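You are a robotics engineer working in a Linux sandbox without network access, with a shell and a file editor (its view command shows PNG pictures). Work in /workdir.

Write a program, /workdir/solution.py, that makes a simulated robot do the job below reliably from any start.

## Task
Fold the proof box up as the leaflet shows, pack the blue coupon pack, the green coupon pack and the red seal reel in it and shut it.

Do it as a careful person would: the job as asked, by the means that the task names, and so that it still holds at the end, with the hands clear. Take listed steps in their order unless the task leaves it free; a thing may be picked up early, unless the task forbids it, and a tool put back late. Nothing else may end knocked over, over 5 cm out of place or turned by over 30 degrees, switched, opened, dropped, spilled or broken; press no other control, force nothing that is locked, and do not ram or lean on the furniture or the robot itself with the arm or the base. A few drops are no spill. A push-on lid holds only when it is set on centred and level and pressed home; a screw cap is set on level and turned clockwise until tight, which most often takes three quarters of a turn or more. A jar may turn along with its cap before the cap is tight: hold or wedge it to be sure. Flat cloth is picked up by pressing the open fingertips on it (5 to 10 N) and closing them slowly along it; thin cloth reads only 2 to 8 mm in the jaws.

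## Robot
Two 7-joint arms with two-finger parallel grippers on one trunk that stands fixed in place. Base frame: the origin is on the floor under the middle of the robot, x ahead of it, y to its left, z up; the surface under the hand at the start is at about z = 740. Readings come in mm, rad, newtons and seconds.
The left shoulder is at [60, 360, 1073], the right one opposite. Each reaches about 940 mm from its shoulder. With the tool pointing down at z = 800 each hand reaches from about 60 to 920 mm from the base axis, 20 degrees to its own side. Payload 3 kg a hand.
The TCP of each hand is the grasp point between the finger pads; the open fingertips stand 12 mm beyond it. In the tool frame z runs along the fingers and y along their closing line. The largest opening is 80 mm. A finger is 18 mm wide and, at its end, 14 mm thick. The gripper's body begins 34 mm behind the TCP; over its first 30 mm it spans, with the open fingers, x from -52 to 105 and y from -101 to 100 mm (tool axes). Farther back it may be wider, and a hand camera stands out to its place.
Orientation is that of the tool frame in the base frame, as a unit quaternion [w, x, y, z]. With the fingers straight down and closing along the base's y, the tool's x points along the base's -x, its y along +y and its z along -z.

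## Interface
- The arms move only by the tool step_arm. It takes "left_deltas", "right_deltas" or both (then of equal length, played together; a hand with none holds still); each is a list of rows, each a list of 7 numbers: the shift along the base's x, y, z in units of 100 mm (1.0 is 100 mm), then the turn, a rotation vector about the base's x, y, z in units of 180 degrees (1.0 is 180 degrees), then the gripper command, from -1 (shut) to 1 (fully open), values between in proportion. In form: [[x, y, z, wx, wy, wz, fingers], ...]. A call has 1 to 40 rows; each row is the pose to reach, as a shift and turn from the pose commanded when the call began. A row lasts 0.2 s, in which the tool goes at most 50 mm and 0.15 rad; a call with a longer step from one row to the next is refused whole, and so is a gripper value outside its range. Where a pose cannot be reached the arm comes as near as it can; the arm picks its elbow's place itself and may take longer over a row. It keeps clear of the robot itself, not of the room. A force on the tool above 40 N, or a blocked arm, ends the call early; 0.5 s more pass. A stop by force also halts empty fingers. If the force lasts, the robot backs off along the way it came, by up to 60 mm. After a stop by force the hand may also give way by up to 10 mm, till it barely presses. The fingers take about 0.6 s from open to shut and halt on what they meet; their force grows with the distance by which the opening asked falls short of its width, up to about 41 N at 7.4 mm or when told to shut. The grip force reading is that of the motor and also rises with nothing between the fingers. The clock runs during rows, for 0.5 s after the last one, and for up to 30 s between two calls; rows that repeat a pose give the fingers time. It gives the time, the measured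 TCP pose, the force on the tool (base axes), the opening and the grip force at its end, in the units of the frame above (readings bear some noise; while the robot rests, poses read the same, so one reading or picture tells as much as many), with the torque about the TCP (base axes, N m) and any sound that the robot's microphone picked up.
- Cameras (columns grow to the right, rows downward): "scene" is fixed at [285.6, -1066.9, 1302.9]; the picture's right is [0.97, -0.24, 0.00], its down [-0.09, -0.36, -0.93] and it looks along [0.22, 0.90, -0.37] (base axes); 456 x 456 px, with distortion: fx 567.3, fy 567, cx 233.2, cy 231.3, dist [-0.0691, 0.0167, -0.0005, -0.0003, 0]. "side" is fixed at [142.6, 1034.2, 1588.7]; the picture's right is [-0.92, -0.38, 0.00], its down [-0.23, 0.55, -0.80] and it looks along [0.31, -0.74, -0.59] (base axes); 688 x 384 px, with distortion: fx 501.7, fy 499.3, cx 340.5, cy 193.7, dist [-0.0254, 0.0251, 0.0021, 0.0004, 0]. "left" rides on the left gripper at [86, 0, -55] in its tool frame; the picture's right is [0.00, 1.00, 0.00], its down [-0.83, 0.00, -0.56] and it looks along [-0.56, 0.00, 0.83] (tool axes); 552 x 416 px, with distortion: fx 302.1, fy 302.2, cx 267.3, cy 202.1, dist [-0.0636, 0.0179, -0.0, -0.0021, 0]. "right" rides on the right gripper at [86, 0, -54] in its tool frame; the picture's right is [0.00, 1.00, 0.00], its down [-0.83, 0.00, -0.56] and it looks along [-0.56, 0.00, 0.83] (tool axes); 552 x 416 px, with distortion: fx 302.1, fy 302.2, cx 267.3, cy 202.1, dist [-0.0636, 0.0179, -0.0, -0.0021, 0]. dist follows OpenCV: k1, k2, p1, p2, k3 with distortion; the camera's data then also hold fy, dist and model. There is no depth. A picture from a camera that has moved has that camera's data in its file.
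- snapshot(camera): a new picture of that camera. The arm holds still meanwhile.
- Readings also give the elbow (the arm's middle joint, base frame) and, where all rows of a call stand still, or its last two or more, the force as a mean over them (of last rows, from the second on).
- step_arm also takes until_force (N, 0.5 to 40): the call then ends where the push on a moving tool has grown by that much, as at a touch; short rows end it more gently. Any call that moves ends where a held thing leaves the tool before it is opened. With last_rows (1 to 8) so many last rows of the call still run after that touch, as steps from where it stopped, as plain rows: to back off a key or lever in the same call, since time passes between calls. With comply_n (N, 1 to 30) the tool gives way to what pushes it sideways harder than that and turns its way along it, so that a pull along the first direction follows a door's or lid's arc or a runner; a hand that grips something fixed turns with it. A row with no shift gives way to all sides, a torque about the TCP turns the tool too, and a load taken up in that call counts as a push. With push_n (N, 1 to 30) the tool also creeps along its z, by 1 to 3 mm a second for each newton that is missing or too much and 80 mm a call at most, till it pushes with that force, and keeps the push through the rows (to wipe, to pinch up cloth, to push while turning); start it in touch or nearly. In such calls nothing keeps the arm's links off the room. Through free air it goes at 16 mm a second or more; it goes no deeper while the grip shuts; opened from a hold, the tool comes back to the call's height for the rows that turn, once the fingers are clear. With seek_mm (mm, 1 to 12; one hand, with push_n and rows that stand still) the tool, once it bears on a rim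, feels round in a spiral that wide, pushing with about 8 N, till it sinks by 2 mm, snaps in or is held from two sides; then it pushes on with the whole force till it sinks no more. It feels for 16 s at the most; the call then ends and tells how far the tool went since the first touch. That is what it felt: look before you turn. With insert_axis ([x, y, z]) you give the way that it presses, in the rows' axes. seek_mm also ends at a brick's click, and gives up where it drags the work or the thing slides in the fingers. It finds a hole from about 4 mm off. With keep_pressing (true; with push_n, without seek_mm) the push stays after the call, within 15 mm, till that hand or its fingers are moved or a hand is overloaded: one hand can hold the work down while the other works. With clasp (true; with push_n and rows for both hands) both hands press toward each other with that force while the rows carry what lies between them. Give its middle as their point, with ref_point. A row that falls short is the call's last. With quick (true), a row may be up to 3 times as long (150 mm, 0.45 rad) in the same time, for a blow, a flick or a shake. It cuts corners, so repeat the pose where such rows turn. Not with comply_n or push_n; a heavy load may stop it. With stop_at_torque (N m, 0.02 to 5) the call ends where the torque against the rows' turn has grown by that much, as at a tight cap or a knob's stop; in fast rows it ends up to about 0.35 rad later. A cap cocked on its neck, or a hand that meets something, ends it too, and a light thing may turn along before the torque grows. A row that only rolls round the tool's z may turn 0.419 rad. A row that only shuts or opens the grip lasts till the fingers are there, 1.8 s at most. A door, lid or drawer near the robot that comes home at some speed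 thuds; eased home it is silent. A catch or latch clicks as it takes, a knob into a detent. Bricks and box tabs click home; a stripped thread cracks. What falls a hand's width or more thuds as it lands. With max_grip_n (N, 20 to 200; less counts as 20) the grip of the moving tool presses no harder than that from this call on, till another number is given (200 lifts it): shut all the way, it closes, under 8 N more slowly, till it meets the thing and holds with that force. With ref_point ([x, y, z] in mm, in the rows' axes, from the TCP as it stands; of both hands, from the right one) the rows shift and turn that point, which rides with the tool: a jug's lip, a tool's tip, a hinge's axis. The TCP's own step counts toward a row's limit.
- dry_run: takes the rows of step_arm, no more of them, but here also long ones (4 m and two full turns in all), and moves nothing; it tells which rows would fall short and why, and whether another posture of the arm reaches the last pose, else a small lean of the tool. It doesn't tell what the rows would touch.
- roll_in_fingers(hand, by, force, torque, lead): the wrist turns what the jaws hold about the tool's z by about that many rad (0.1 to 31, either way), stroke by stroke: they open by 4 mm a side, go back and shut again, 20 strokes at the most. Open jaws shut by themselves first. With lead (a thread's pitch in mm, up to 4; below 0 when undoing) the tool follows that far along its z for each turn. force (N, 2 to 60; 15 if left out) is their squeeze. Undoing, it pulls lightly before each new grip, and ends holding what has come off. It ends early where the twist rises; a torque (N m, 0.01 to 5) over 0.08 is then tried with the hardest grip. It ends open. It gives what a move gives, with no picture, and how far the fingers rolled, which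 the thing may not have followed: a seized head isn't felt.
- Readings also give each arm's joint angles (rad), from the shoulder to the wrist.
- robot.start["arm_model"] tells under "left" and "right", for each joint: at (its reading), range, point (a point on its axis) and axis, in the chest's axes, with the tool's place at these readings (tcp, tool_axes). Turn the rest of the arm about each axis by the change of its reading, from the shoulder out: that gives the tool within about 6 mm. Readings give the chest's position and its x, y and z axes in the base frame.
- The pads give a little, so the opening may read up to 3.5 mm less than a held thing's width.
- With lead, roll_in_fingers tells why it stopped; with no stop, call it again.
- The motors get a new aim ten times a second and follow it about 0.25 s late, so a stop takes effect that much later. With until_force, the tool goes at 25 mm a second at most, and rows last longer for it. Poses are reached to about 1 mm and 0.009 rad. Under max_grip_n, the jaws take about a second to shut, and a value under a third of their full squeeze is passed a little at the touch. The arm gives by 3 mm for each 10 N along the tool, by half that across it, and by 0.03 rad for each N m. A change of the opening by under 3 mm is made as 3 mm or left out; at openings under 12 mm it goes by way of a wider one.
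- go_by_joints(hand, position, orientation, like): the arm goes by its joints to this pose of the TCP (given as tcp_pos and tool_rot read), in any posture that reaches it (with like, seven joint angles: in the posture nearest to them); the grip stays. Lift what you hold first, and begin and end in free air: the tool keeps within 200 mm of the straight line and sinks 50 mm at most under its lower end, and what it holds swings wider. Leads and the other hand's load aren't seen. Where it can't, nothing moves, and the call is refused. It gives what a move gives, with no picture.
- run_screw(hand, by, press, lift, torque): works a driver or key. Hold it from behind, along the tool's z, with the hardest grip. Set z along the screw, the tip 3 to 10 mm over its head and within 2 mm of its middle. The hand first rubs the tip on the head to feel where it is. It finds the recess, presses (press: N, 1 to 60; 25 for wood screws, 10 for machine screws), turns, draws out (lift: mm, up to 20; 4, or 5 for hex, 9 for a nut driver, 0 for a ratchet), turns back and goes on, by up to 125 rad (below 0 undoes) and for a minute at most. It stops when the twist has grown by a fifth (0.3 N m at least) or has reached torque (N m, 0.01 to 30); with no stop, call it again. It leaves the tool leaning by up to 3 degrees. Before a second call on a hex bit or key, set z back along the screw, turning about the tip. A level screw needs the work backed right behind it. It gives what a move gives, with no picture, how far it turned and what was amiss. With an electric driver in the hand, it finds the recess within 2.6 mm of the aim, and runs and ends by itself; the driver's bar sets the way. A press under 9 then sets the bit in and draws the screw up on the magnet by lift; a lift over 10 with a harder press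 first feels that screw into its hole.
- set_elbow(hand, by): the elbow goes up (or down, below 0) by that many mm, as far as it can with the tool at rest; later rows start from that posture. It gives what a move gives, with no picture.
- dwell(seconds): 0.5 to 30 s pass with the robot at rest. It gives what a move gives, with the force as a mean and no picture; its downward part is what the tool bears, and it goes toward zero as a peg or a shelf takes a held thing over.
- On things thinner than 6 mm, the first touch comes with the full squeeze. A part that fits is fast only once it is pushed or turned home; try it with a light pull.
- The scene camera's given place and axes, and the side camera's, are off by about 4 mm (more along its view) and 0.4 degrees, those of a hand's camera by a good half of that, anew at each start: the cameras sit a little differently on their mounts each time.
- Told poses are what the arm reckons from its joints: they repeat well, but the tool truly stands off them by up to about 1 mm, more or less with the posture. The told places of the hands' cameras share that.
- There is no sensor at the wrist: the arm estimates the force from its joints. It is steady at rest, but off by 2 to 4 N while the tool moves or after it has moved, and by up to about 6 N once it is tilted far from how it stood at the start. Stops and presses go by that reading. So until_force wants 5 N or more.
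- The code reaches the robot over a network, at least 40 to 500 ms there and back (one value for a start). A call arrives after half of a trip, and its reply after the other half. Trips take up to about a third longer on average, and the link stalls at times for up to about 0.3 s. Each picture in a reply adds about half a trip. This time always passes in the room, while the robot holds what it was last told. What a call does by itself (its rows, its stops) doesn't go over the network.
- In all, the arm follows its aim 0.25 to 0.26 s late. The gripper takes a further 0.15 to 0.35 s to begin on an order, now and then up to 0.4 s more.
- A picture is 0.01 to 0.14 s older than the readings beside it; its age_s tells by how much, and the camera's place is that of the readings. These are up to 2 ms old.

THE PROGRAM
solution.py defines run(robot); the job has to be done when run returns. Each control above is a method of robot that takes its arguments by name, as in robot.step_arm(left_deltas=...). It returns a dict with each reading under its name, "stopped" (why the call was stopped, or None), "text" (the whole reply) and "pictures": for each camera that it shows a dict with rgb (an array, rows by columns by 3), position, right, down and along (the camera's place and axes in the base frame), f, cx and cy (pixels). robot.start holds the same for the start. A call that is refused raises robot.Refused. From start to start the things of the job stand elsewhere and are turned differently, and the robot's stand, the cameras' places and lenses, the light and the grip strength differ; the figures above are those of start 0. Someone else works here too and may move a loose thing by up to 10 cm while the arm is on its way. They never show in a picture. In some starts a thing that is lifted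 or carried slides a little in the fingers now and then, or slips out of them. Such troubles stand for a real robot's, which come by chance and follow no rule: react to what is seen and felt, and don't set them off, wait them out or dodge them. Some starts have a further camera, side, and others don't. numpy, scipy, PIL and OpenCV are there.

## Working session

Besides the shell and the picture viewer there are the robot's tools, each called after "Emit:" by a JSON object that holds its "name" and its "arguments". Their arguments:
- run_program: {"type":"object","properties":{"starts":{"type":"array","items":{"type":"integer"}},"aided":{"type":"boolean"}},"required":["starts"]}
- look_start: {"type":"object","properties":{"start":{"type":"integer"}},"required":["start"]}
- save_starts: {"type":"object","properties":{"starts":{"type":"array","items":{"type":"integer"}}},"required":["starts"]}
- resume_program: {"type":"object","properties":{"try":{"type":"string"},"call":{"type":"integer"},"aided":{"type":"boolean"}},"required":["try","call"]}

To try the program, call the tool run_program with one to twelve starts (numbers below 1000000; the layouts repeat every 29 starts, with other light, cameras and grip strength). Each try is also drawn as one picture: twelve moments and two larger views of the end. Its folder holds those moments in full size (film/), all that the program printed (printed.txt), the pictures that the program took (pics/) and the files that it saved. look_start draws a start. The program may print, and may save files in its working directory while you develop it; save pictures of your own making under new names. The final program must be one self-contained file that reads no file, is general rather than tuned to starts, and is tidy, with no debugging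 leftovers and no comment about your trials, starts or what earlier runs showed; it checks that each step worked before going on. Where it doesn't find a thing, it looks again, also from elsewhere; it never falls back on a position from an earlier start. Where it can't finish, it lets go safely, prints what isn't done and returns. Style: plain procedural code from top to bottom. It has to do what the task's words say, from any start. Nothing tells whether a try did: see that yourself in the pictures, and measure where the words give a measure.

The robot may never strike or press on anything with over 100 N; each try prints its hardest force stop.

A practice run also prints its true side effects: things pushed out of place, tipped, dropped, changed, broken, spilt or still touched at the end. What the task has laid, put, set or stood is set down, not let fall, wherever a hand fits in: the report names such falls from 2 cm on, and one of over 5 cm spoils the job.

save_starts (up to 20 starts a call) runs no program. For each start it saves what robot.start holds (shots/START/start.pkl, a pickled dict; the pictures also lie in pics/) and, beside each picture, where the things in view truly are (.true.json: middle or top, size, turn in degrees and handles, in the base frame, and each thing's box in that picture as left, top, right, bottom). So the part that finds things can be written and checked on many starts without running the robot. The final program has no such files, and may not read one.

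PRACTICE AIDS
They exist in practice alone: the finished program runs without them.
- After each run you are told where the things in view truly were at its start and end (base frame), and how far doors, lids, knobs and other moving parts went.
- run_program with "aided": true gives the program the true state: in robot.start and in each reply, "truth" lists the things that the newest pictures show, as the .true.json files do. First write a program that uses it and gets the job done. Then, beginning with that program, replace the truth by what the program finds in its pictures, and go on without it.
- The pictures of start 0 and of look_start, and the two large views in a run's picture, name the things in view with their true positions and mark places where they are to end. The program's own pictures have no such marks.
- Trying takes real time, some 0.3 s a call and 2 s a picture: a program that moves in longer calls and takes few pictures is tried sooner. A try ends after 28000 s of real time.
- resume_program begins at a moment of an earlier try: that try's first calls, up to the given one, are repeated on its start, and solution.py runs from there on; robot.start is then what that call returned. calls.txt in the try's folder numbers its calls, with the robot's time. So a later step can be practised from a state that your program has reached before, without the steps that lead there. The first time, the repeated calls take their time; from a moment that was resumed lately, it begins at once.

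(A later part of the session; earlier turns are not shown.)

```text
truly, parts that move: proof box wall top turns from 90 (shut) to 0 (open) degrees: -0 at the start, -0 to 97.4 on the way, 88.4 at the end; proof box inner wall turns from 90 (shut) to 0 (open) degrees: -0 at the start, -0 to 108.5 on the way, 90.8 at the end; proof box front wall turns from 90 (shut) to 0 (open) degrees: -0 at the start, -0 to 91.1 on the way, 89.4 at the end; proof box left front ear turns from 90 (shut) to 0 (open) degrees: -0 at the start, -24.6 to 143.8 on the way, 89.6 at the end; proof box right front ear turns from 90 (shut) to 0 (open) degrees: -0 at the start, -23.5 to 144.9 on the way, 89.6 at the end; proof box left side turns from 90 (shut) to 0 (open) degrees: 0 at the start, 0 to 144.9 on the way, 89.2 at the end; proof box right side turns from 90 (shut) to 0 (open) degrees: 0 at the start, 0 to 144.5 on the way, 89.2 at the end; proof box right lid wing turns from 90 (shut) to 0 (open) degrees: 0 at the start, 0 to 151.8 on the way, 89 at the end
RESULT None

start 68: the program ran to its end; ended at 857 s after 491 calls; force stops 0; side effects: none; picture: runs/110_start68/film.png
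truly, at the start (base frame, mm): proof box middle [547.0, 121.0, 741.0], turned -171.0 degrees; blue coupon pack middle [454.0, 399.0, 750.0], turned -104.0 degrees; proof box inside top [547.0, 120.0, 743.0], turned -171.0 degrees; green coupon pack middle [603.0, 392.0, 750.0], turned -20.0 degrees; red seal reel middle [532.0, -312.0, 751.0], turned 80.0 degrees; proof box lid middle [579.0, -93.0, 741.0], turned to 0.0 degrees (shut 90.0, open 0.0); proof box right lid wing middle [475.0, -111.0, 741.0], turned to 0.0 degrees (shut 90.0, open 0.0); proof box lid flap middle [594.0, -192.0, 741.0], turned to 0.0 degrees (shut 90.0, open 0.0); proof box back wall middle [563.0, 12.0, 741.0], turned to -0.0 degrees (shut 90.0, open 0.0); proof box left lid wing middle [684.0, -80.0, 741.0], turned to 0.0 degrees (shut 90.0, open 0.0); proof box right back ear middle [449.0, -5.0, 741.0], turned to 0.0 degrees (shut 90.0, open 0.0); proof box left back ear middle [677.0, 29.0, 741.0], turned to 0.0 degrees (shut 90.0, open 0.0); leaflet middle [820.0, 22.0, 873.0], turned -86.0 degrees; proof box inner wall middle [522.0, 285.0, 741.0], turned to 0.0 degrees (shut 90.0, open 0.0); proof box right side middle [432.0, 104.0, 741.0], turned to 0.0 degrees (shut 90.0, open 0.0); proof box wall top middle [526.0, 258.0, 741.0], turned to -0.0 degrees (shut 90.0, open 0.0)
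truly, at the end (base frame, mm): proof box middle [504.0, 114.0, 741.0], turned 180.0 degrees; blue coupon pack middle [518.0, 71.0, 753.0], turned -1.0 degrees; proof box inside top [504.0, 112.0, 743.0], turned 180.0 degrees; green coupon pack middle [531.0, 142.0, 753.0], turned -1.0 degrees; red seal reel middle [453.0, 134.0, 754.0], turned 79.0 degrees; proof box wall top middle [505.0, 198.0, 790.0], turned to 89.5 degrees (shut 90.0, open 0.0); proof box lid middle [504.0, 107.0, 789.0], turned to 92.6 degrees (shut 90.0, open 0.0); proof box lid flap middle [504.0, 189.0, 770.0], turned to 87.1 degrees (shut 90.0, open 0.0); proof box inner wall middle [505.0, 194.0, 766.0], turned to 89.6 degrees (shut 90.0, open 0.0); proof box front wall middle [505.0, 201.0, 766.0], turned to 89.4 degrees (shut 90.0, open 0.0); proof box left front ear middle [567.0, 197.0, 766.0], turned to 89.6 degrees (shut 90.0, open 0.0); proof box left lid wing middle [592.0, 110.0, 771.0], turned to 89.1 degrees (shut 90.0, open 0.0); proof box right front ear middle [442.0, 198.0, 766.0], turned to 89.6 degrees (shut 90.0, open 0.0); proof box left side middle [596.0, 114.0, 766.0], turned to 89.2 degrees (shut 90.0, open 0.0); proof box right lid wing middle [417.0, 110.0, 771.0], turned to 88.5 degrees (shut 90.0, open 0.0); proof box right side middle [413.0, 114.0, 766.0], turned to 89.2 degrees (shut 90.0, open 0.0)
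truly, parts that move: proof box lid turns from 90 (shut) to 0 (open) degrees: 0 at the start, -0.1 to 92.6 on the way, 92.6 at the end; proof box right lid wing turns from 90 (shut) to 0 (open) degrees: 0 at the start, 0 to 151.3 on the way, 88.5 at the end; proof box lid flap turns from 90 (shut) to 0 (open) degrees: 0 at the start, 0 to 116 on the way, 87.1 at the end; proof box back wall turns from 90 (shut) to 0 (open) degrees: -0 at the start, -0.4 to 90.6 on the way, 87.5 at the end; proof box left lid wing turns from 90 (shut) to 0 (open) degrees: 0 at the start, 0 to 152.3 on the way, 89.1 at the end; proof box right back ear turns from 90 (shut) to 0 (open) degrees: 0 at the start, -21 to 161.1 on the way, 89.4 at the end; proof box left back ear turns from 90 (shut) to 0 (open) degrees: 0 at the start, -25.7 to 161.4 on the way, 89.4 at the end; proof box inner wall turns from 90 (shut) to 0 (open) degrees: 0 at the start, 0 to 107.2 on the way, 89.6 at the end
RESULT None

start 69: the program ran to its end; ended at 832 s after 451 calls; force stops 0; side effects: none; picture: runs/110_start69/film.png
truly, at the start (base frame, mm): proof box middle [628.0, -116.0, 741.0], turned 0.0 degrees; blue coupon pack middle [494.0, 314.0, 750.0], turned -9.0 degrees; proof box inside top [628.0, -114.0, 743.0], turned 0.0 degrees; green coupon pack middle [624.0, 422.0, 750.0], turned 106.0 degrees; red seal reel middle [526.0, -359.0, 751.0], turned -50.0 degrees; proof box front wall middle [628.0, -226.0, 741.0], turned to -0.0 degrees (shut 90.0, open 0.0); proof box wall top middle [627.0, -254.0, 741.0], turned to -0.0 degrees (shut 90.0, open 0.0); proof box left lid wing middle [523.0, 104.0, 741.0], turned to 0.0 degrees (shut 90.0, open 0.0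); proof box left front ear middle [512.0, -228.0, 741.0], turned to -0.0 degrees (shut 90.0, open 0.0); proof box inner wall middle [627.0, -281.0, 741.0], turned to 0.0 degrees (shut 90.0, open 0.0); proof box left side middle [512.0, -115.0, 741.0], turned to 0.0 degrees (shut 90.0, open 0.0); proof box lid flap middle [629.0, 202.0, 741.0], turned to 0.0 degrees (shut 90.0, open 0.0); proof box right front ear middle [743.0, -228.0, 741.0], turned to -0.0 degrees (shut 90.0, open 0.0); proof box lid middle [628.0, 101.0, 741.0], turned to 0.0 degrees (shut 90.0, open 0.0); proof box right side middle [744.0, -116.0, 741.0], turned to 0.0 degrees (shut 90.0, open 0.0); proof box back wall middle [628.0, -5.0, 741.0], turned to -0.0 degrees (shut 90.0, open 0.0)
truly, at the end (base frame, mm): proof box middle [569.0, -112.0, 741.0], turned 0.0 degrees; blue coupon pack middle [583.0, -69.0, 753.0], turned 0.0 degrees; proof box inside top [569.0, -111.0, 743.0], turned 0.0 degrees; green coupon pack middle [595.0, -139.0, 753.0], turned -179.0 degrees; red seal reel middle [516.0, -130.0, 754.0], turned -50.0 degrees; proof box wall top middle [569.0, -196.0, 790.0], turned to 89.3 degrees (shut 90.0, open 0.0); proof box lid middle [569.0, -105.0, 790.0], turned to 92.6 degrees (shut 90.0, open 0.0); proof box lid flap middle [569.0, -188.0, 770.0], turned to 87.0 degrees (shut 90.0, open 0.0); proof box inner wall middle [569.0, -192.0, 766.0], turned to 89.9 degrees (shut 90.0, open 0.0); proof box front wall middle [569.0, -199.0, 766.0], turned to 89.4 degrees (shut 90.0, open 0.0); proof box right front ear middle [632.0, -195.0, 766.0], turned to 89.6 degrees (shut 90.0, open 0.0); proof box right lid wing middle [656.0, -108.0, 771.0], turned to 89.0 degrees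 (shut 90.0, open 0.0); proof box left front ear middle [507.0, -196.0, 766.0], turned to 89.6 degrees (shut 90.0, open 0.0); proof box right side middle [661.0, -112.0, 766.0], turned to 89.2 degrees (shut 90.0, open 0.0); proof box left lid wing middle [481.0, -109.0, 771.0], turned to 88.1 degrees (shut 90.0, open 0.0); proof box left side middle [477.0, -113.0, 766.0], turned to 89.2 degrees (shut 90.0, open 0.0)
truly, parts that move: proof box front wall turns from 90 (shut) to 0 (open) degrees: -0 at the start, -0 to 91.5 on the way, 89.4 at the end; proof box wall top turns from 90 (shut) to 0 (open) degrees: -0 at the start, -0 to 97.4 on the way, 89.3 at the end; proof box left lid wing turns from 90 (shut) to 0 (open) degrees: 0 at the start, 0 to 150.5 on the way, 88.1 at the end; proof box left front ear turns from 90 (shut) to 0 (open) degrees: -0 at the start, -17.9 to 145.8 on the way, 89.6 at the end; proof box inner wall turns from 90 (shut) to 0 (open) degrees: 0 at the start, 0 to 105.6 on the way, 89.9 at the end; proof box left side turns from 90 (shut) to 0 (open) degrees: 0 at the start, 0 to 142.5 on the way, 89.2 at the end; proof box lid flap turns from 90 (shut) to 0 (open) degrees: 0 at the start, 0 to 117.5 on the way, 87 at the end; proof box right front ear turns from 90 (shut) to 0 (open) degrees: -0 at the start, -27.9 to 144 on the way, 89.6 at the end
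RESULT None

start 71: the program ran to its end; ended at 895 s after 480 calls; force stops 0; side effects: none; picture: runs/110_start71/film.png
truly, at the start (base frame, mm): proof box middle [529.0, 58.0, 741.0], turned -32.0 degrees; blue coupon pack middle [503.0, 404.0, 750.0], turned -140.0 degrees; proof box inside top [530.0, 59.0, 743.0], turned -32.0 degrees; green coupon pack middle [721.0, 444.0, 750.0], turned 40.0 degrees; red seal reel middle [553.0, -217.0, 751.0], turned 156.0 degrees; proof box front wall middle [469.0, -36.0, 741.0], turned to -0.0 degrees (shut 90.0, open 0.0); proof box wall top middle [455.0, -59.0, 741.0], turned to -0.0 degrees (shut 90.0, open 0.0); proof box right front ear middle [566.0, -99.0, 741.0], turned to -0.0 degrees (shut 90.0, open 0.0); proof box inner wall middle [440.0, -82.0, 741.0], turned to 0.0 degrees (shut 90.0, open 0.0); proof box right side middle [626.0, -4.0, 741.0], turned to 0.0 degrees (shut 90.0, open 0.0); proof box left front ear middle [371.0, 25.0, 741.0], turned to -0.0 degrees (shut 90.0, open 0.0); proof box left side middle [431.0, 120.0, 741.0], turned to 0.0 degrees (shut 90.0, open 0.0); proof box back wall middle [588.0, 151.0, 741.0], turned to -0.0 degrees (shut 90.0, open 0.0); proof box right back ear middle [685.0, 89.0, 741.0], turned to 0.0 degrees (shut 90.0, open 0.0); proof box left lid wing middle [557.0, 299.0, 741.0], turned to 0.0 degrees (shut 90.0, open 0.0); proof box left back ear middle [490.0, 212.0, 741.0], turned to 0.0 degrees (shut 90.0, open 0.0)
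truly, at the end (base frame, mm): proof box middle [503.0, -120.0, 741.0], turned -2.0 degrees; blue coupon pack middle [521.0, -78.0, 753.0], turned 178.0 degrees; proof box inside top [503.0, -118.0, 743.0], turned -2.0 degrees; green coupon pack middle [530.0, -148.0, 753.0], turned -2.0 degrees; red seal reel middle [449.0, -137.0, 754.0], turned 155.0 degrees; proof box wall top middle [500.0, -204.0, 790.0], turned to 89.2 degrees (shut 90.0, open 0.0); proof box lid middle [504.0, -113.0, 789.0], turned to 92.9 degrees (shut 90.0, open 0.0); proof box lid flap middle [500.0, -195.0, 769.0], turned to 86.7 degrees (shut 90.0, open 0.0); proof box inner wall middle [500.0, -200.0, 766.0], turned to 90.1 degrees (shut 90.0, open 0.0); proof box front wall middle [500.0, -207.0, 766.0], turned to 89.4 degrees (shut 90.0, open 0.0); proof box right front ear middle [562.0, -206.0, 766.0], turned to 89.6 degrees (shut 90.0, open 0.0); proof box right lid wing middle [591.0, -120.0, 770.0], turned to 88.7 degrees (shut 90.0, open 0.0); proof box right side middle [595.0, -124.0, 766.0], turned to 89.3 degrees (shut 90.0, open 0.0); proof box left front ear middle [437.0, -201.0, 766.0], turned to 89.6 degrees (shut 90.0, open 0.0); proof box left lid wing middle [416.0, -112.0, 770.0], turned to 88.4 degrees (shut 90.0, open 0.0); proof box left side middle [412.0, -116.0, 766.0], turned to 89.3 degrees (shut 90.0, open 0.0)
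truly, parts that move: proof box front wall turns from 90 (shut) to 0 (open) degrees: -0 at the start, -0 to 91.9 on the way, 89.4 at the end; proof box wall top turns from 90 (shut) to 0 (open) degrees: -0 at the start, -0 to 96.9 on the way, 89.2 at the end; proof box right front ear turns from 90 (shut) to 0 (open) degrees: -0 at the start, -26.5 to 141.8 on the way, 89.6 at the end; proof box inner wall turns from 90 (shut) to 0 (open) degrees: 0 at the start, 0 to 109.2 on the way, 90.1 at the end; proof box right side turns from 90 (shut) to 0 (open) degrees: 0 at the start, 0 to 145.6 on the way, 89.3 at the end; proof box left front ear turns from 90 (shut) to 0 (open) degrees: -0 at the start, -25.9 to 141.9 on the way, 89.6 at the end; proof box left side turns from 90 (shut) to 0 (open) degrees: 0 at the start, 0 to 145.4 on the way, 89.3 at the end; proof box back wall turns from 90 (shut) to 0 (open) degrees: -0 at the start, -0.3 to 90.6 on the way, 87.4 at the end
RESULT None

start 73: the program ran to its end; ended at 888 s after 517 calls; force stops 0; side effects: none; picture: runs/110_start73/film.png
truly, at the start (base frame, mm): proof box middle [541.0, -58.0, 741.0], turned 2.0 degrees; blue coupon pack middle [508.0, 329.0, 750.0], turned -37.0 degrees; proof box inside top [541.0, -57.0, 743.0], turned 2.0 degrees; green coupon pack middle [732.0, 298.0, 750.0], turned 72.0 degrees; red seal reel middle [470.0, -321.0, 751.0], turned -50.0 degrees; proof box lid flap middle [527.0, 259.0, 741.0], turned to 0.0 degrees (shut 90.0, open 0.0); proof box lid middle [532.0, 158.0, 741.0], turned to 0.0 degrees (shut 90.0, open 0.0); proof box right lid wing middle [637.0, 166.0, 741.0], turned to 0.0 degrees (shut 90.0, open 0.0); proof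 box right front ear middle [661.0, -166.0, 741.0], turned to -0.0 degrees (shut 90.0, open 0.0); proof box wall top middle [547.0, -196.0, 741.0], turned to -0.0 degrees (shut 90.0, open 0.0); proof box front wall middle [546.0, -169.0, 741.0], turned to -0.0 degrees (shut 90.0, open 0.0); proof box left lid wing middle [426.0, 156.0, 741.0], turned to 0.0 degrees (shut 90.0, open 0.0); proof box inner wall middle [548.0, -223.0, 741.0], turned to 0.0 degrees (shut 90.0, open 0.0); proof box right side middle [656.0, -53.0, 741.0], turned to 0.0 degrees (shut 90.0, open 0.0); proof box back wall middle [536.0, 52.0, 741.0], turned to -0.0 degrees (shut 90.0, open 0.0); proof box right back ear middle [651.0, 57.0, 741.0], turned to 0.0 degrees (shut 90.0, open 0.0)
truly, at the end (base frame, mm): proof box middle [564.0, -114.0, 741.0], turned 0.0 degrees; blue coupon pack middle [578.0, -71.0, 753.0], turned 1.0 degrees; proof box inside top [564.0, -113.0, 743.0], turned 0.0 degrees; green coupon pack middle [591.0, -143.0, 753.0], turned 180.0 degrees; red seal reel middle [510.0, -135.0, 754.0], turned -51.0 degrees; proof box wall top middle [563.0, -198.0, 790.0], turned to 88.9 degrees (shut 90.0, open 0.0); proof box lid middle [564.0, -107.0, 790.0], turned to 92.6 degrees (shut 90.0, open 0.0); proof box lid flap middle [563.0, -190.0, 770.0], turned to 86.9 degrees (shut 90.0, open 0.0); proof box inner wall middle [563.0, -194.0, 766.0], turned to 90.3 degrees (shut 90.0, open 0.0); proof box front wall middle [563.0, -201.0, 766.0], turned to 89.4 degrees (shut 90.0, open 0.0); proof box right lid wing middle [651.0, -110.0, 771.0], turned to 89.4 degrees (shut 90.0, open 0.0); proof box left front ear middle [501.0, -198.0, 766.0], turned to 89.6 degrees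 (shut 90.0, open 0.0); proof box right side middle [655.0, -114.0, 766.0], turned to 89.2 degrees (shut 90.0, open 0.0); proof box left lid wing middle [476.0, -110.0, 771.0], turned to 89.0 degrees (shut 90.0, open 0.0); proof box left side middle [472.0, -114.0, 766.0], turned to 89.2 degrees (shut 90.0, open 0.0); proof box back wall middle [564.0, -27.0, 766.0], turned to 87.3 degrees (shut 90.0, open 0.0)
truly, parts that move: proof box lid flap turns from 90 (shut) to 0 (open) degrees: 0 at the start, 0 to 119.3 on the way, 86.9 at the end; proof box lid turns from 90 (shut) to 0 (open) degrees: 0 at the start, -0.2 to 92.7 on the way, 92.6 at the end; proof box right lid wing turns from 90 (shut) to 0 (open) degrees: 0 at the start, 0 to 152.6 on the way, 89.4 at the end; proof box right front ear turns from 90 (shut) to 0 (open) degrees: -0 at the start, -24.2 to 142.6 on the way, 90 at the end; proof box wall top turns from 90 (shut) to 0 (open) degrees: -0 at the start, -0 to 97.3 on the way, 88.9 at the end; proof box front wall turns from 90 (shut) to 0 (open) degrees: -0 at the start, -0 to 91.7 on the way, 89.4 at the end; proof box left lid wing turns from 90 (shut) to 0 (open) degrees: 0 at the start, 0 to 151.9 on the way, 89 at the end; proof box inner wall turns from 90 (shut) to 0 (open) degrees: 0 at the start, 0 to 109.5 on the way, 90.3 at the end
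RESULT None

start 74: the program ran to its end; ended at 921 s after 483 calls; force stops 1, the hardest at 40 N; side effects: none; picture: runs/110_start74/film.png
truly, at the start (base frame, mm): proof box middle [607.0, -224.0, 741.0], turned -13.0 degrees; blue coupon pack middle [688.0, 258.0, 750.0], turned 54.0 degrees; proof box inside top [608.0, -222.0, 743.0], turned -13.0 degrees; green coupon pack middle [484.0, 260.0, 750.0], turned 62.0 degrees; red seal reel middle [408.0, -412.0, 751.0], turned -37.0 degrees; proof box left front ear middle [470.0, -308.0, 741.0], turned to -0.0 degrees (shut 90.0, open 0.0); proof box inner wall middle [571.0, -385.0, 741.0], turned to 0.0 degrees (shut 90.0, open 0.0); proof box wall top middle [577.0, -358.0, 741.0], turned to -0.0 degrees (shut 90.0, open 0.0); proof box front wall middle [583.0, -332.0, 741.0], turned to -0.0 degrees (shut 90.0, open 0.0); proof box left side middle [495.0, -198.0, 741.0], turned to 0.0 degrees (shut 90.0, open 0.0); proof box lid flap middle [678.0, 86.0, 741.0], turned to 0.0 degrees (shut 90.0, open 0.0); proof box left lid wing middle [553.0, 14.0, 741.0], turned to 0.0 degrees (shut 90.0, open 0.0); proof box right front ear middle [695.0, -359.0, 741.0], turned to -0.0 degrees (shut 90.0, open 0.0); proof box lid middle [656.0, -13.0, 741.0], turned to 0.0 degrees (shut 90.0, open 0.0); proof box left back ear middle [519.0, -91.0, 741.0], turned to 0.0 degrees (shut 90.0, open 0.0); proof box right side middle [720.0, -249.0, 741.0], turned to 0.0 degrees (shut 90.0, open 0.0)
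truly, at the end (base frame, mm): proof box middle [505.0, -116.0, 741.0], turned 1.0 degrees; blue coupon pack middle [518.0, -73.0, 753.0], turned 1.0 degrees; proof box inside top [505.0, -114.0, 743.0], turned 1.0 degrees; green coupon pack middle [531.0, -145.0, 753.0], turned 1.0 degrees; red seal reel middle [451.0, -136.0, 754.0], turned -37.0 degrees; proof box wall top middle [505.0, -199.0, 790.0], turned to 89.4 degrees (shut 90.0, open 0.0); proof box lid middle [505.0, -109.0, 790.0], turned to 92.6 degrees (shut 90.0, open 0.0); proof box lid flap middle [505.0, -191.0, 770.0], turned to 87.0 degrees (shut 90.0, open 0.0); proof box inner wall middle [505.0, -196.0, 766.0], turned to 89.8 degrees (shut 90.0, open 0.0); proof box front wall middle [505.0, -203.0, 766.0], turned to 89.4 degrees (shut 90.0, open 0.0); proof box right front ear middle [568.0, -199.0, 766.0], turned to 89.6 degrees (shut 90.0, open 0.0); proof box right lid wing middle [592.0, -111.0, 771.0], turned to 89.0 degrees (shut 90.0, open 0.0); proof box left front ear middle [443.0, -200.0, 766.0], turned to 89.6 degrees (shut 90.0, open 0.0); proof box right side middle [597.0, -115.0, 766.0], turned to 89.2 degrees (shut 90.0, open 0.0); proof box left lid wing middle [417.0, -113.0, 771.0], turned to 88.8 degrees (shut 90.0, open 0.0); proof box left side middle [413.0, -117.0, 766.0], turned to 89.2 degrees (shut 90.0, open 0.0)
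truly, parts that move: proof box left front ear turns from 90 (shut) to 0 (open) degrees: -0 at the start, -24.9 to 145.1 on the way, 89.6 at the end; proof box inner wall turns from 90 (shut) to 0 (open) degrees: 0 at the start, 0 to 101.4 on the way, 89.8 at the end; proof box wall top turns from 90 (shut) to 0 (open) degrees: -0 at the start, -0 to 97.6 on the way, 89.4 at the end; proof box front wall turns from 90 (shut) to 0 (open) degrees: -0 at the start, -0 to 90.9 on the way, 89.4 at the end; proof box left side turns from 90 (shut) to 0 (open) degrees: 0 at the start, 0 to 145 on the way, 89.2 at the end; proof box lid flap turns from 90 (shut) to 0 (open) degrees: 0 at the start, 0 to 120.9 on the way, 87 at the end; proof box left lid wing turns from 90 (shut) to 0 (open) degrees: 0 at the start, 0 to 151.4 on the way, 88.8 at the end; proof box right front ear turns from 90 (shut) to 0 (open) degrees: -0 at the start, -24.7 to 145 on the way, 89.6 at the end
RESULT None

start 76: the program ran to its end; ended at 831 s after 465 calls; force stops 0; side effects: none; picture: runs/110_start76/film.png
truly, at the start (base frame, mm): proof box middle [629.0, -156.0, 741.0], turned -7.0 degrees; blue coupon pack middle [672.0, 329.0, 750.0], turned -96.0 degrees; proof box inside top [629.0, -155.0, 743.0], turned -7.0 degrees; green coupon pack middle [772.0, 292.0, 750.0], turned -128.0 degrees; red seal reel middle [764.0, -362.0, 751.0], turned -142.0 degrees; proof box left side middle [514.0, -141.0, 741.0], turned to 0.0 degrees (shut 90.0, open 0.0); proof box left front ear middle [500.0, -253.0, 741.0], turned to -0.0 degrees (shut 90.0, open 0.0); proof box front wall middle [615.0, -266.0, 741.0], turned to -0.0 degrees (shut 90.0, open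 0.0); proof box wall top middle [611.0, -293.0, 741.0], turned to -0.0 degrees (shut 90.0, open 0.0); proof box inner wall middle [608.0, -320.0, 741.0], turned to 0.0 degrees (shut 90.0, open 0.0); proof box left back ear middle [528.0, -32.0, 741.0], turned to 0.0 degrees (shut 90.0, open 0.0); proof box back wall middle [643.0, -46.0, 741.0], turned to -0.0 degrees (shut 90.0, open 0.0); proof box right side middle [744.0, -171.0, 741.0], turned to 0.0 degrees (shut 90.0, open 0.0); proof box right front ear middle [729.0, -283.0, 741.0], turned to -0.0 degrees (shut 90.0, open 0.0); proof box left lid wing middle [552.0, 75.0, 741.0], turned to 0.0 degrees (shut 90.0, open 0.0); proof box lid flap middle [669.0, 158.0, 741.0], turned to 0.0 degrees (shut 90.0, open 0.0)
truly, at the end (base frame, mm): proof box middle [575.0, -112.0, 741.0], turned 0.0 degrees; blue coupon pack middle [592.0, -69.0, 753.0], turned 0.0 degrees; proof box inside top [575.0, -110.0, 743.0], turned 0.0 degrees; green coupon pack middle [601.0, -139.0, 753.0], turned 180.0 degrees; red seal reel middle [524.0, -130.0, 754.0], turned -147.0 degrees; proof box wall top middle [575.0, -195.0, 790.0], turned to 89.1 degrees (shut 90.0, open 0.0); proof box lid middle [576.0, -104.0, 789.0], turned to 92.9 degrees (shut 90.0, open 0.0); proof box lid flap middle [575.0, -187.0, 769.0], turned to 86.7 degrees (shut 90.0, open 0.0); proof box inner wall middle [575.0, -191.0, 766.0], turned to 90.0 degrees (shut 90.0, open 0.0); proof box front wall middle [575.0, -198.0, 766.0], turned to 89.4 degrees (shut 90.0, open 0.0); proof box right front ear middle [638.0, -195.0, 766.0], turned to 89.6 degrees (shut 90.0, open 0.0); proof box right lid wing middle [663.0, -108.0, 770.0], turned to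 88.7 degrees (shut 90.0, open 0.0); proof box left front ear middle [512.0, -195.0, 766.0], turned to 89.6 degrees (shut 90.0, open 0.0); proof box right side middle [667.0, -112.0, 766.0], turned to 89.3 degrees (shut 90.0, open 0.0); proof box left lid wing middle [488.0, -107.0, 770.0], turned to 88.6 degrees (shut 90.0, open 0.0); proof box left side middle [484.0, -111.0, 766.0], turned to 89.3 degrees (shut 90.0, open 0.0)
truly, parts that move: proof box left side turns from 90 (shut) to 0 (open) degrees: 0 at the start, 0 to 143.1 on the way, 89.3 at the end; proof box left front ear turns from 90 (shut) to 0 (open) degrees: -0 at the start, -19.5 to 143 on the way, 89.6 at the end; proof box front wall turns from 90 (shut) to 0 (open) degrees: -0 at the start, -0 to 91.8 on the way, 89.4 at the end; proof box wall top turns from 90 (shut) to 0 (open) degrees: -0 at the start, -0 to 97.4 on the way, 89.1 at the end; proof box inner wall turns from 90 (shut) to 0 (open) degrees: 0 at the start, 0 to 108.2 on the way, 90 at the end; proof box left back ear turns from 90 (shut) to 0 (open) degrees: 0 at the start, -19.5 to 161.3 on the way, 89.4 at the end; proof box back wall turns from 90 (shut) to 0 (open) degrees: -0 at the start, -0.4 to 90.6 on the way, 87.4 at the end; proof box right side turns from 90 (shut) to 0 (open) degrees: 0 at the start, 0 to 146 on the way, 89.3 at the end
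RESULT None

start 78: the program ran to its end; ended at 799 s after 480 calls; force stops 0; side effects: none; picture: runs/110_start78/film.png
truly, at the start (base frame, mm): proof box middle [483.0, -173.0, 741.0], turned 23.0 degrees; blue coupon pack middle [548.0, 260.0, 750.0], turned 55.0 degrees; proof box inside top [483.0, -171.0, 743.0], turned 23.0 degrees; green coupon pack middle [411.0, 228.0, 750.0], turned -104.0 degrees; red seal reel middle [375.0, -402.0, 751.0], turned 28.0 degrees; proof box inner wall middle [549.0, -324.0, 741.0], turned to 0.0 degrees (shut 90.0, open 0.0); proof box wall top middle [538.0, -300.0, 741.0], turned to -0.0 degrees (shut 90.0, open 0.0); leaflet middle [787.0, -212.0, 873.0], turned -83.0 degrees; proof box front wall middle [527.0, -274.0, 741.0], turned to -0.0 degrees (shut 90.0, open 0.0); proof box right front ear middle [634.0, -230.0, 741.0], turned to -0.0 degrees (shut 90.0, open 0.0); proof box left front ear middle [422.0, -322.0, 741.0], turned to -0.0 degrees (shut 90.0, open 0.0); proof box right lid wing middle [493.0, 71.0, 741.0], turned to 0.0 degrees (shut 90.0, open 0.0); proof box right side middle [590.0, -127.0, 741.0], turned to 0.0 degrees (shut 90.0, open 0.0); proof box right back ear middle [546.0, -26.0, 741.0], turned to 0.0 degrees (shut 90.0, open 0.0); proof box left side middle [377.0, -219.0, 741.0], turned to 0.0 degrees (shut 90.0, open 0.0); proof box lid middle [398.0, 26.0, 741.0], turned to 0.0 degrees (shut 90.0, open 0.0)
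truly, at the end (base frame, mm): proof box middle [482.0, -117.0, 741.0], turned 2.0 degrees; blue coupon pack middle [498.0, -73.0, 753.0], turned 1.0 degrees; proof box inside top [482.0, -116.0, 743.0], turned 2.0 degrees; green coupon pack middle [509.0, -144.0, 753.0], turned 2.0 degrees; red seal reel middle [429.0, -139.0, 754.0], turned 28.0 degrees; proof box wall top middle [484.0, -201.0, 790.0], turned to 89.2 degrees (shut 90.0, open 0.0); proof box lid middle [482.0, -110.0, 789.0], turned to 92.7 degrees (shut 90.0, open 0.0); proof box lid flap middle [484.0, -193.0, 770.0], turned to 86.9 degrees (shut 90.0, open 0.0); proof box inner wall middle [484.0, -197.0, 766.0], turned to 89.9 degrees (shut 90.0, open 0.0); proof box front wall middle [484.0, -204.0, 766.0], turned to 89.4 degrees (shut 90.0, open 0.0); proof box right front ear middle [547.0, -199.0, 766.0], turned to 89.6 degrees (shut 90.0, open 0.0); proof box right lid wing middle [569.0, -111.0, 771.0], turned to 88.6 degrees (shut 90.0, open 0.0); proof box left front ear middle [422.0, -202.0, 766.0], turned to 89.6 degrees (shut 90.0, open 0.0); proof box right side middle [574.0, -115.0, 766.0], turned to 89.2 degrees (shut 90.0, open 0.0); proof box left lid wing middle [394.0, -116.0, 771.0], turned to 88.4 degrees (shut 90.0, open 0.0); proof box left side middle [390.0, -120.0, 766.0], turned to 89.2 degrees (shut 90.0, open 0.0)
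truly, parts that move: proof box inner wall turns from 90 (shut) to 0 (open) degrees: 0 at the start, 0 to 107 on the way, 89.9 at the end; proof box wall top turns from 90 (shut) to 0 (open) degrees: -0 at the start, -0 to 97.3 on the way, 89.2 at the end; proof box front wall turns from 90 (shut) to 0 (open) degrees: -0 at the start, -0 to 91.5 on the way, 89.4 at the end; proof box right front ear turns from 90 (shut) to 0 (open) degrees: -0 at the start, -22.6 to 143.4 on the way, 89.6 at the end; proof box left front ear turns from 90 (shut) to 0 (open) degrees: -0 at the start, -27.2 to 143.9 on the way, 89.6 at the end; proof box right lid wing turns from 90 (shut) to 0 (open) degrees: 0 at the start, 0 to 151.7 on the way, 88.6 at the end; proof box right side turns from 90 (shut) to 0 (open) degrees: 0 at the start, 0 to 144.2 on the way, 89.2 at the end; proof box right back ear turns from 90 (shut) to 0 (open) degrees: 0 at the start, -22.6 to 161.1 on the way, 89.4 at the end
RESULT None

start 83: the program ran to its end; ended at 801 s after 489 calls; force stops 0; side effects: none; picture: runs/110_start83/film.png
truly, at the start (base frame, mm): proof box middle [434.0, -100.0, 741.0], turned -10.0 degrees; blue coupon pack middle [366.0, 428.0, 750.0], turned -10.0 degrees; proof box inside top [435.0, -98.0, 743.0], turned -10.0 degrees; green coupon pack middle [599.0, 350.0, 750.0], turned -179.0 degrees; red seal reel middle [557.0, -405.0, 751.0], turned 161.0 degrees; proof box right side middle [548.0, -120.0, 741.0], turned to 0.0 degrees (shut 90.0, open 0.0); proof box lid flap middle [490.0, 212.0, 741.0], turned to 0.0 degrees (shut 90.0, open 0.0); proof box right lid wing middle [577.0, 97.0, 741.0], turned to 0.0 degrees (shut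 90.0, open 0.0); proof box right front ear middle [528.0, -231.0, 741.0], turned to -0.0 degrees (shut 90.0, open 0.0); proof box lid middle [472.0, 113.0, 741.0], turned to 0.0 degrees (shut 90.0, open 0.0); leaflet middle [775.0, 12.0, 873.0], turned -83.0 degrees; proof box right back ear middle [567.0, -12.0, 741.0], turned to 0.0 degrees (shut 90.0, open 0.0); proof box front wall middle [415.0, -209.0, 741.0], turned to -0.0 degrees (shut 90.0, open 0.0); proof box wall top middle [410.0, -236.0, 741.0], turned to -0.0 degrees (shut 90.0, open 0.0); proof box inner wall middle [405.0, -262.0, 741.0], turned to 0.0 degrees (shut 90.0, open 0.0); proof box back wall middle [454.0, 9.0, 741.0], turned to -0.0 degrees (shut 90.0, open 0.0)
truly, at the end (base frame, mm): proof box middle [466.0, -116.0, 741.0], turned 0.0 degrees; blue coupon pack middle [480.0, -73.0, 753.0], turned 0.0 degrees; proof box inside top [466.0, -114.0, 743.0], turned 0.0 degrees; green coupon pack middle [493.0, -142.0, 753.0], turned -179.0 degrees; red seal reel middle [412.0, -134.0, 754.0], turned 160.0 degrees; proof box wall top middle [467.0, -199.0, 789.0], turned to 90.9 degrees (shut 90.0, open 0.0); proof box lid middle [466.0, -109.0, 789.0], turned to 92.7 degrees (shut 90.0, open 0.0); proof box lid flap middle [466.0, -191.0, 770.0], turned to 86.9 degrees (shut 90.0, open 0.0); proof box inner wall middle [466.0, -195.0, 766.0], turned to 88.3 degrees (shut 90.0, open 0.0); proof box front wall middle [467.0, -203.0, 766.0], turned to 89.4 degrees (shut 90.0, open 0.0); proof box right front ear middle [529.0, -199.0, 766.0], turned to 89.6 degrees (shut 90.0, open 0.0); proof box right lid wing middle [553.0, -111.0, 771.0], turned to 89.2 degrees (shut 90.0, open 0.0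); proof box left front ear middle [404.0, -200.0, 766.0], turned to 89.6 degrees (shut 90.0, open 0.0); proof box right side middle [558.0, -115.0, 766.0], turned to 89.3 degrees (shut 90.0, open 0.0); proof box left lid wing middle [378.0, -112.0, 771.0], turned to 87.9 degrees (shut 90.0, open 0.0); proof box left side middle [374.0, -116.0, 766.0], turned to 89.3 degrees (shut 90.0, open 0.0)
truly, parts that move: proof box right side turns from 90 (shut) to 0 (open) degrees: 0 at the start, 0 to 145.3 on the way, 89.3 at the end; proof box lid flap turns from 90 (shut) to 0 (open) degrees: 0 at the start, 0 to 116.5 on the way, 86.9 at the end; proof box right lid wing turns from 90 (shut) to 0 (open) degrees: 0 at the start, 0 to 152.6 on the way, 89.2 at the end; proof box right front ear turns from 90 (shut) to 0 (open) degrees: -0 at the start, -25.5 to 144.6 on the way, 89.6 at the end; proof box lid turns from 90 (shut) to 0 (open) degrees: 0 at the start, -0.1 to 92.7 on the way, 92.7 at the end; proof box right back ear turns from 90 (shut) to 0 (open) degrees: 0 at the start, -25.5 to 159.6 on the way, 89.4 at the end; proof box front wall turns from 90 (shut) to 0 (open) degrees: -0 at the start, -0 to 91 on the way, 89.4 at the end; proof box wall top turns from 90 (shut) to 0 (open) degrees: -0 at the start, -0 to 98 on the way, 90.9 at the end
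RESULT None

start 85: the program ran to its end; ended at 820 s after 474 calls; force stops 0; side effects: none; picture: runs/110_start85/film.png
truly, at the start (base frame, mm): proof box middle [614.0, -26.0, 741.0], turned 50.0 degrees; blue coupon pack middle [736.0, 325.0, 750.0], turned -136.0 degrees; proof box inside top [612.0, -25.0, 743.0], turned 50.0 degrees; green coupon pack middle [519.0, 465.0, 750.0], turned 172.0 degrees; red seal reel middle [598.0, -354.0, 751.0], turned 96.0 degrees; proof box right lid wing middle [513.0, 195.0, 741.0], turned to 0.0 degrees (shut 90.0, open 0.0); proof box left front ear middle [626.0, -187.0, 741.0], turned to -0.0 degrees (shut 90.0, open 0.0); proof box left side middle [539.0, -115.0, 741.0], turned to 0.0 degrees (shut 90.0, open 0.0); proof box right back ear middle [603.0, 133.0, 741.0], turned to 0.0 degrees (shut 90.0, open 0.0); proof box lid middle [448.0, 112.0, 741.0], turned to -0.0 degrees (shut 90.0, open 0.0); proof box lid flap middle [371.0, 177.0, 741.0], turned to 0.0 degrees (shut 90.0, open 0.0); proof box front wall middle [699.0, -98.0, 741.0], turned to -0.0 degrees (shut 90.0, open 0.0); proof box wall top middle [720.0, -115.0, 741.0], turned to -0.0 degrees (shut 90.0, open 0.0); proof box inner wall middle [740.0, -133.0, 741.0], turned to 0.0 degrees (shut 90.0, open 0.0); proof box back wall middle [529.0, 45.0, 741.0], turned to -0.0 degrees (shut 90.0, open 0.0); proof box left back ear middle [455.0, -44.0, 741.0], turned to 0.0 degrees (shut 90.0, open 0.0)
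truly, at the end (base frame, mm): proof box middle [569.0, -111.0, 741.0], turned 1.0 degrees; blue coupon pack middle [583.0, -69.0, 753.0], turned -178.0 degrees; proof box inside top [569.0, -109.0, 743.0], turned 1.0 degrees; green coupon pack middle [597.0, -138.0, 753.0], turned -179.0 degrees; red seal reel middle [516.0, -130.0, 754.0], turned 97.0 degrees; proof box wall top middle [570.0, -195.0, 790.0], turned to 89.4 degrees (shut 90.0, open 0.0); proof box lid middle [569.0, -104.0, 789.0], turned to 92.7 degrees (shut 90.0, open 0.0); proof box lid flap middle [570.0, -186.0, 770.0], turned to 86.9 degrees (shut 90.0, open 0.0); proof box inner wall middle [570.0, -191.0, 766.0], turned to 89.7 degrees (shut 90.0, open 0.0); proof box front wall middle [570.0, -198.0, 766.0], turned to 89.4 degrees (shut 90.0, open 0.0); proof box right front ear middle [633.0, -194.0, 766.0], turned to 89.6 degrees (shut 90.0, open 0.0); proof box right lid wing middle [656.0, -106.0, 771.0], turned to 89.0 degrees (shut 90.0, open 0.0); proof box left front ear middle [507.0, -195.0, 766.0], turned to 89.6 degrees (shut 90.0, open 0.0); proof box right side middle [661.0, -110.0, 766.0], turned to 89.2 degrees (shut 90.0, open 0.0); proof box left lid wing middle [481.0, -108.0, 771.0], turned to 88.6 degrees (shut 90.0, open 0.0); proof box left side middle [477.0, -112.0, 766.0], turned to 89.2 degrees (shut 90.0, open 0.0)
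truly, parts that move: proof box right lid wing turns from 90 (shut) to 0 (open) degrees: 0 at the start, 0 to 151.9 on the way, 89 at the end; proof box left front ear turns from 90 (shut) to 0 (open) degrees: -0 at the start, -21.3 to 143.8 on the way, 89.6 at the end; proof box left side turns from 90 (shut) to 0 (open) degrees: 0 at the start, 0 to 143.7 on the way, 89.2 at the end; proof box right back ear turns from 90 (shut) to 0 (open) degrees: 0 at the start, -25.3 to 161.3 on the way, 89.4 at the end; proof box lid turns from 90 (shut) to 0 (open) degrees: -0 at the start, -0.1 to 92.7 on the way, 92.7 at the end; proof box lid flap turns from 90 (shut) to 0 (open) degrees: 0 at the start, 0 to 117.6 on the way, 86.9 at the end; proof box front wall turns from 90 (shut) to 0 (open) degrees: -0 at the start, -0 to 91.6 on the way, 89.4 at the end; proof box wall top turns from 90 (shut) to 0 (open) degrees: -0 at the start, -0 to 97.8 on the way, 89.4 at the end
RESULT None
```

```bash
cd /workdir; for d in runs/110_*; do echo "== $d"; grep -n "TROUBLE\|thud\|limit\|out of reach\|^[a-z ]*: the " $d/dbg.txt | cut -c1-220; done
```

```text
== runs/110_start38
7:  #92 [128] fold_lengthwise/fold/let_up stopped in row 3 (right hand): the force on the tool passed its limit at 40 N (the readings are from ('r', [522.0, -118.0, 757.0], [-0.4, 1.1, 1.5])
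== runs/110_start61
6:  #80 [148] fold_lengthwise/fold/let_up stopped in row 3 (right hand): the force on the tool passed its limit at 40 N (the readings are from ('r', [608.0, -117.0, 758.0], [-0.4, 0.2, -1.0])
27:pack blue coupon pack: the blue coupon pack has moved
28:  TROUBLE 383 [('pack', 770), ('pick', 737)]
== runs/110_start65
4:park green coupon pack: the green coupon pack has moved
5:  TROUBLE 18 [('park', 811), ('pick', 737)]
10:  #94 [164] fold_lengthwise/fold/let_up stopped in row 2 (right hand): the force on the tool passed its limit at 40 N (the readings are from ('r', [548.0, -112.0, 757.0], [-0.8, -0.1, 1.6])
== runs/110_start68
== runs/110_start69
== runs/110_start71
== runs/110_start73
33:pack green coupon pack: the green coupon pack has moved
34:  TROUBLE 410 [('pack', 770), ('pick', 737)]
== runs/110_start74
7:  #93 [170] fold_lengthwise/fold/let_up stopped in row 3 (right hand): the force on the tool passed its limit at 40 N (the readings are from ('r', [548.0, -114.0, 757.0], [-2.1, 0.4, 0.0])
== runs/110_start76
== runs/110_start78
== runs/110_start83
24:  TROUBLE 309 [('fold_flap', 1223), ('fold', 941), ('pry', 921), ('go', 176), ('move', 171)]
== runs/110_start85
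28:pack green coupon pack: the green coupon pack has moved
29:  TROUBLE 380 [('pack', 770), ('pick', 737)]
```

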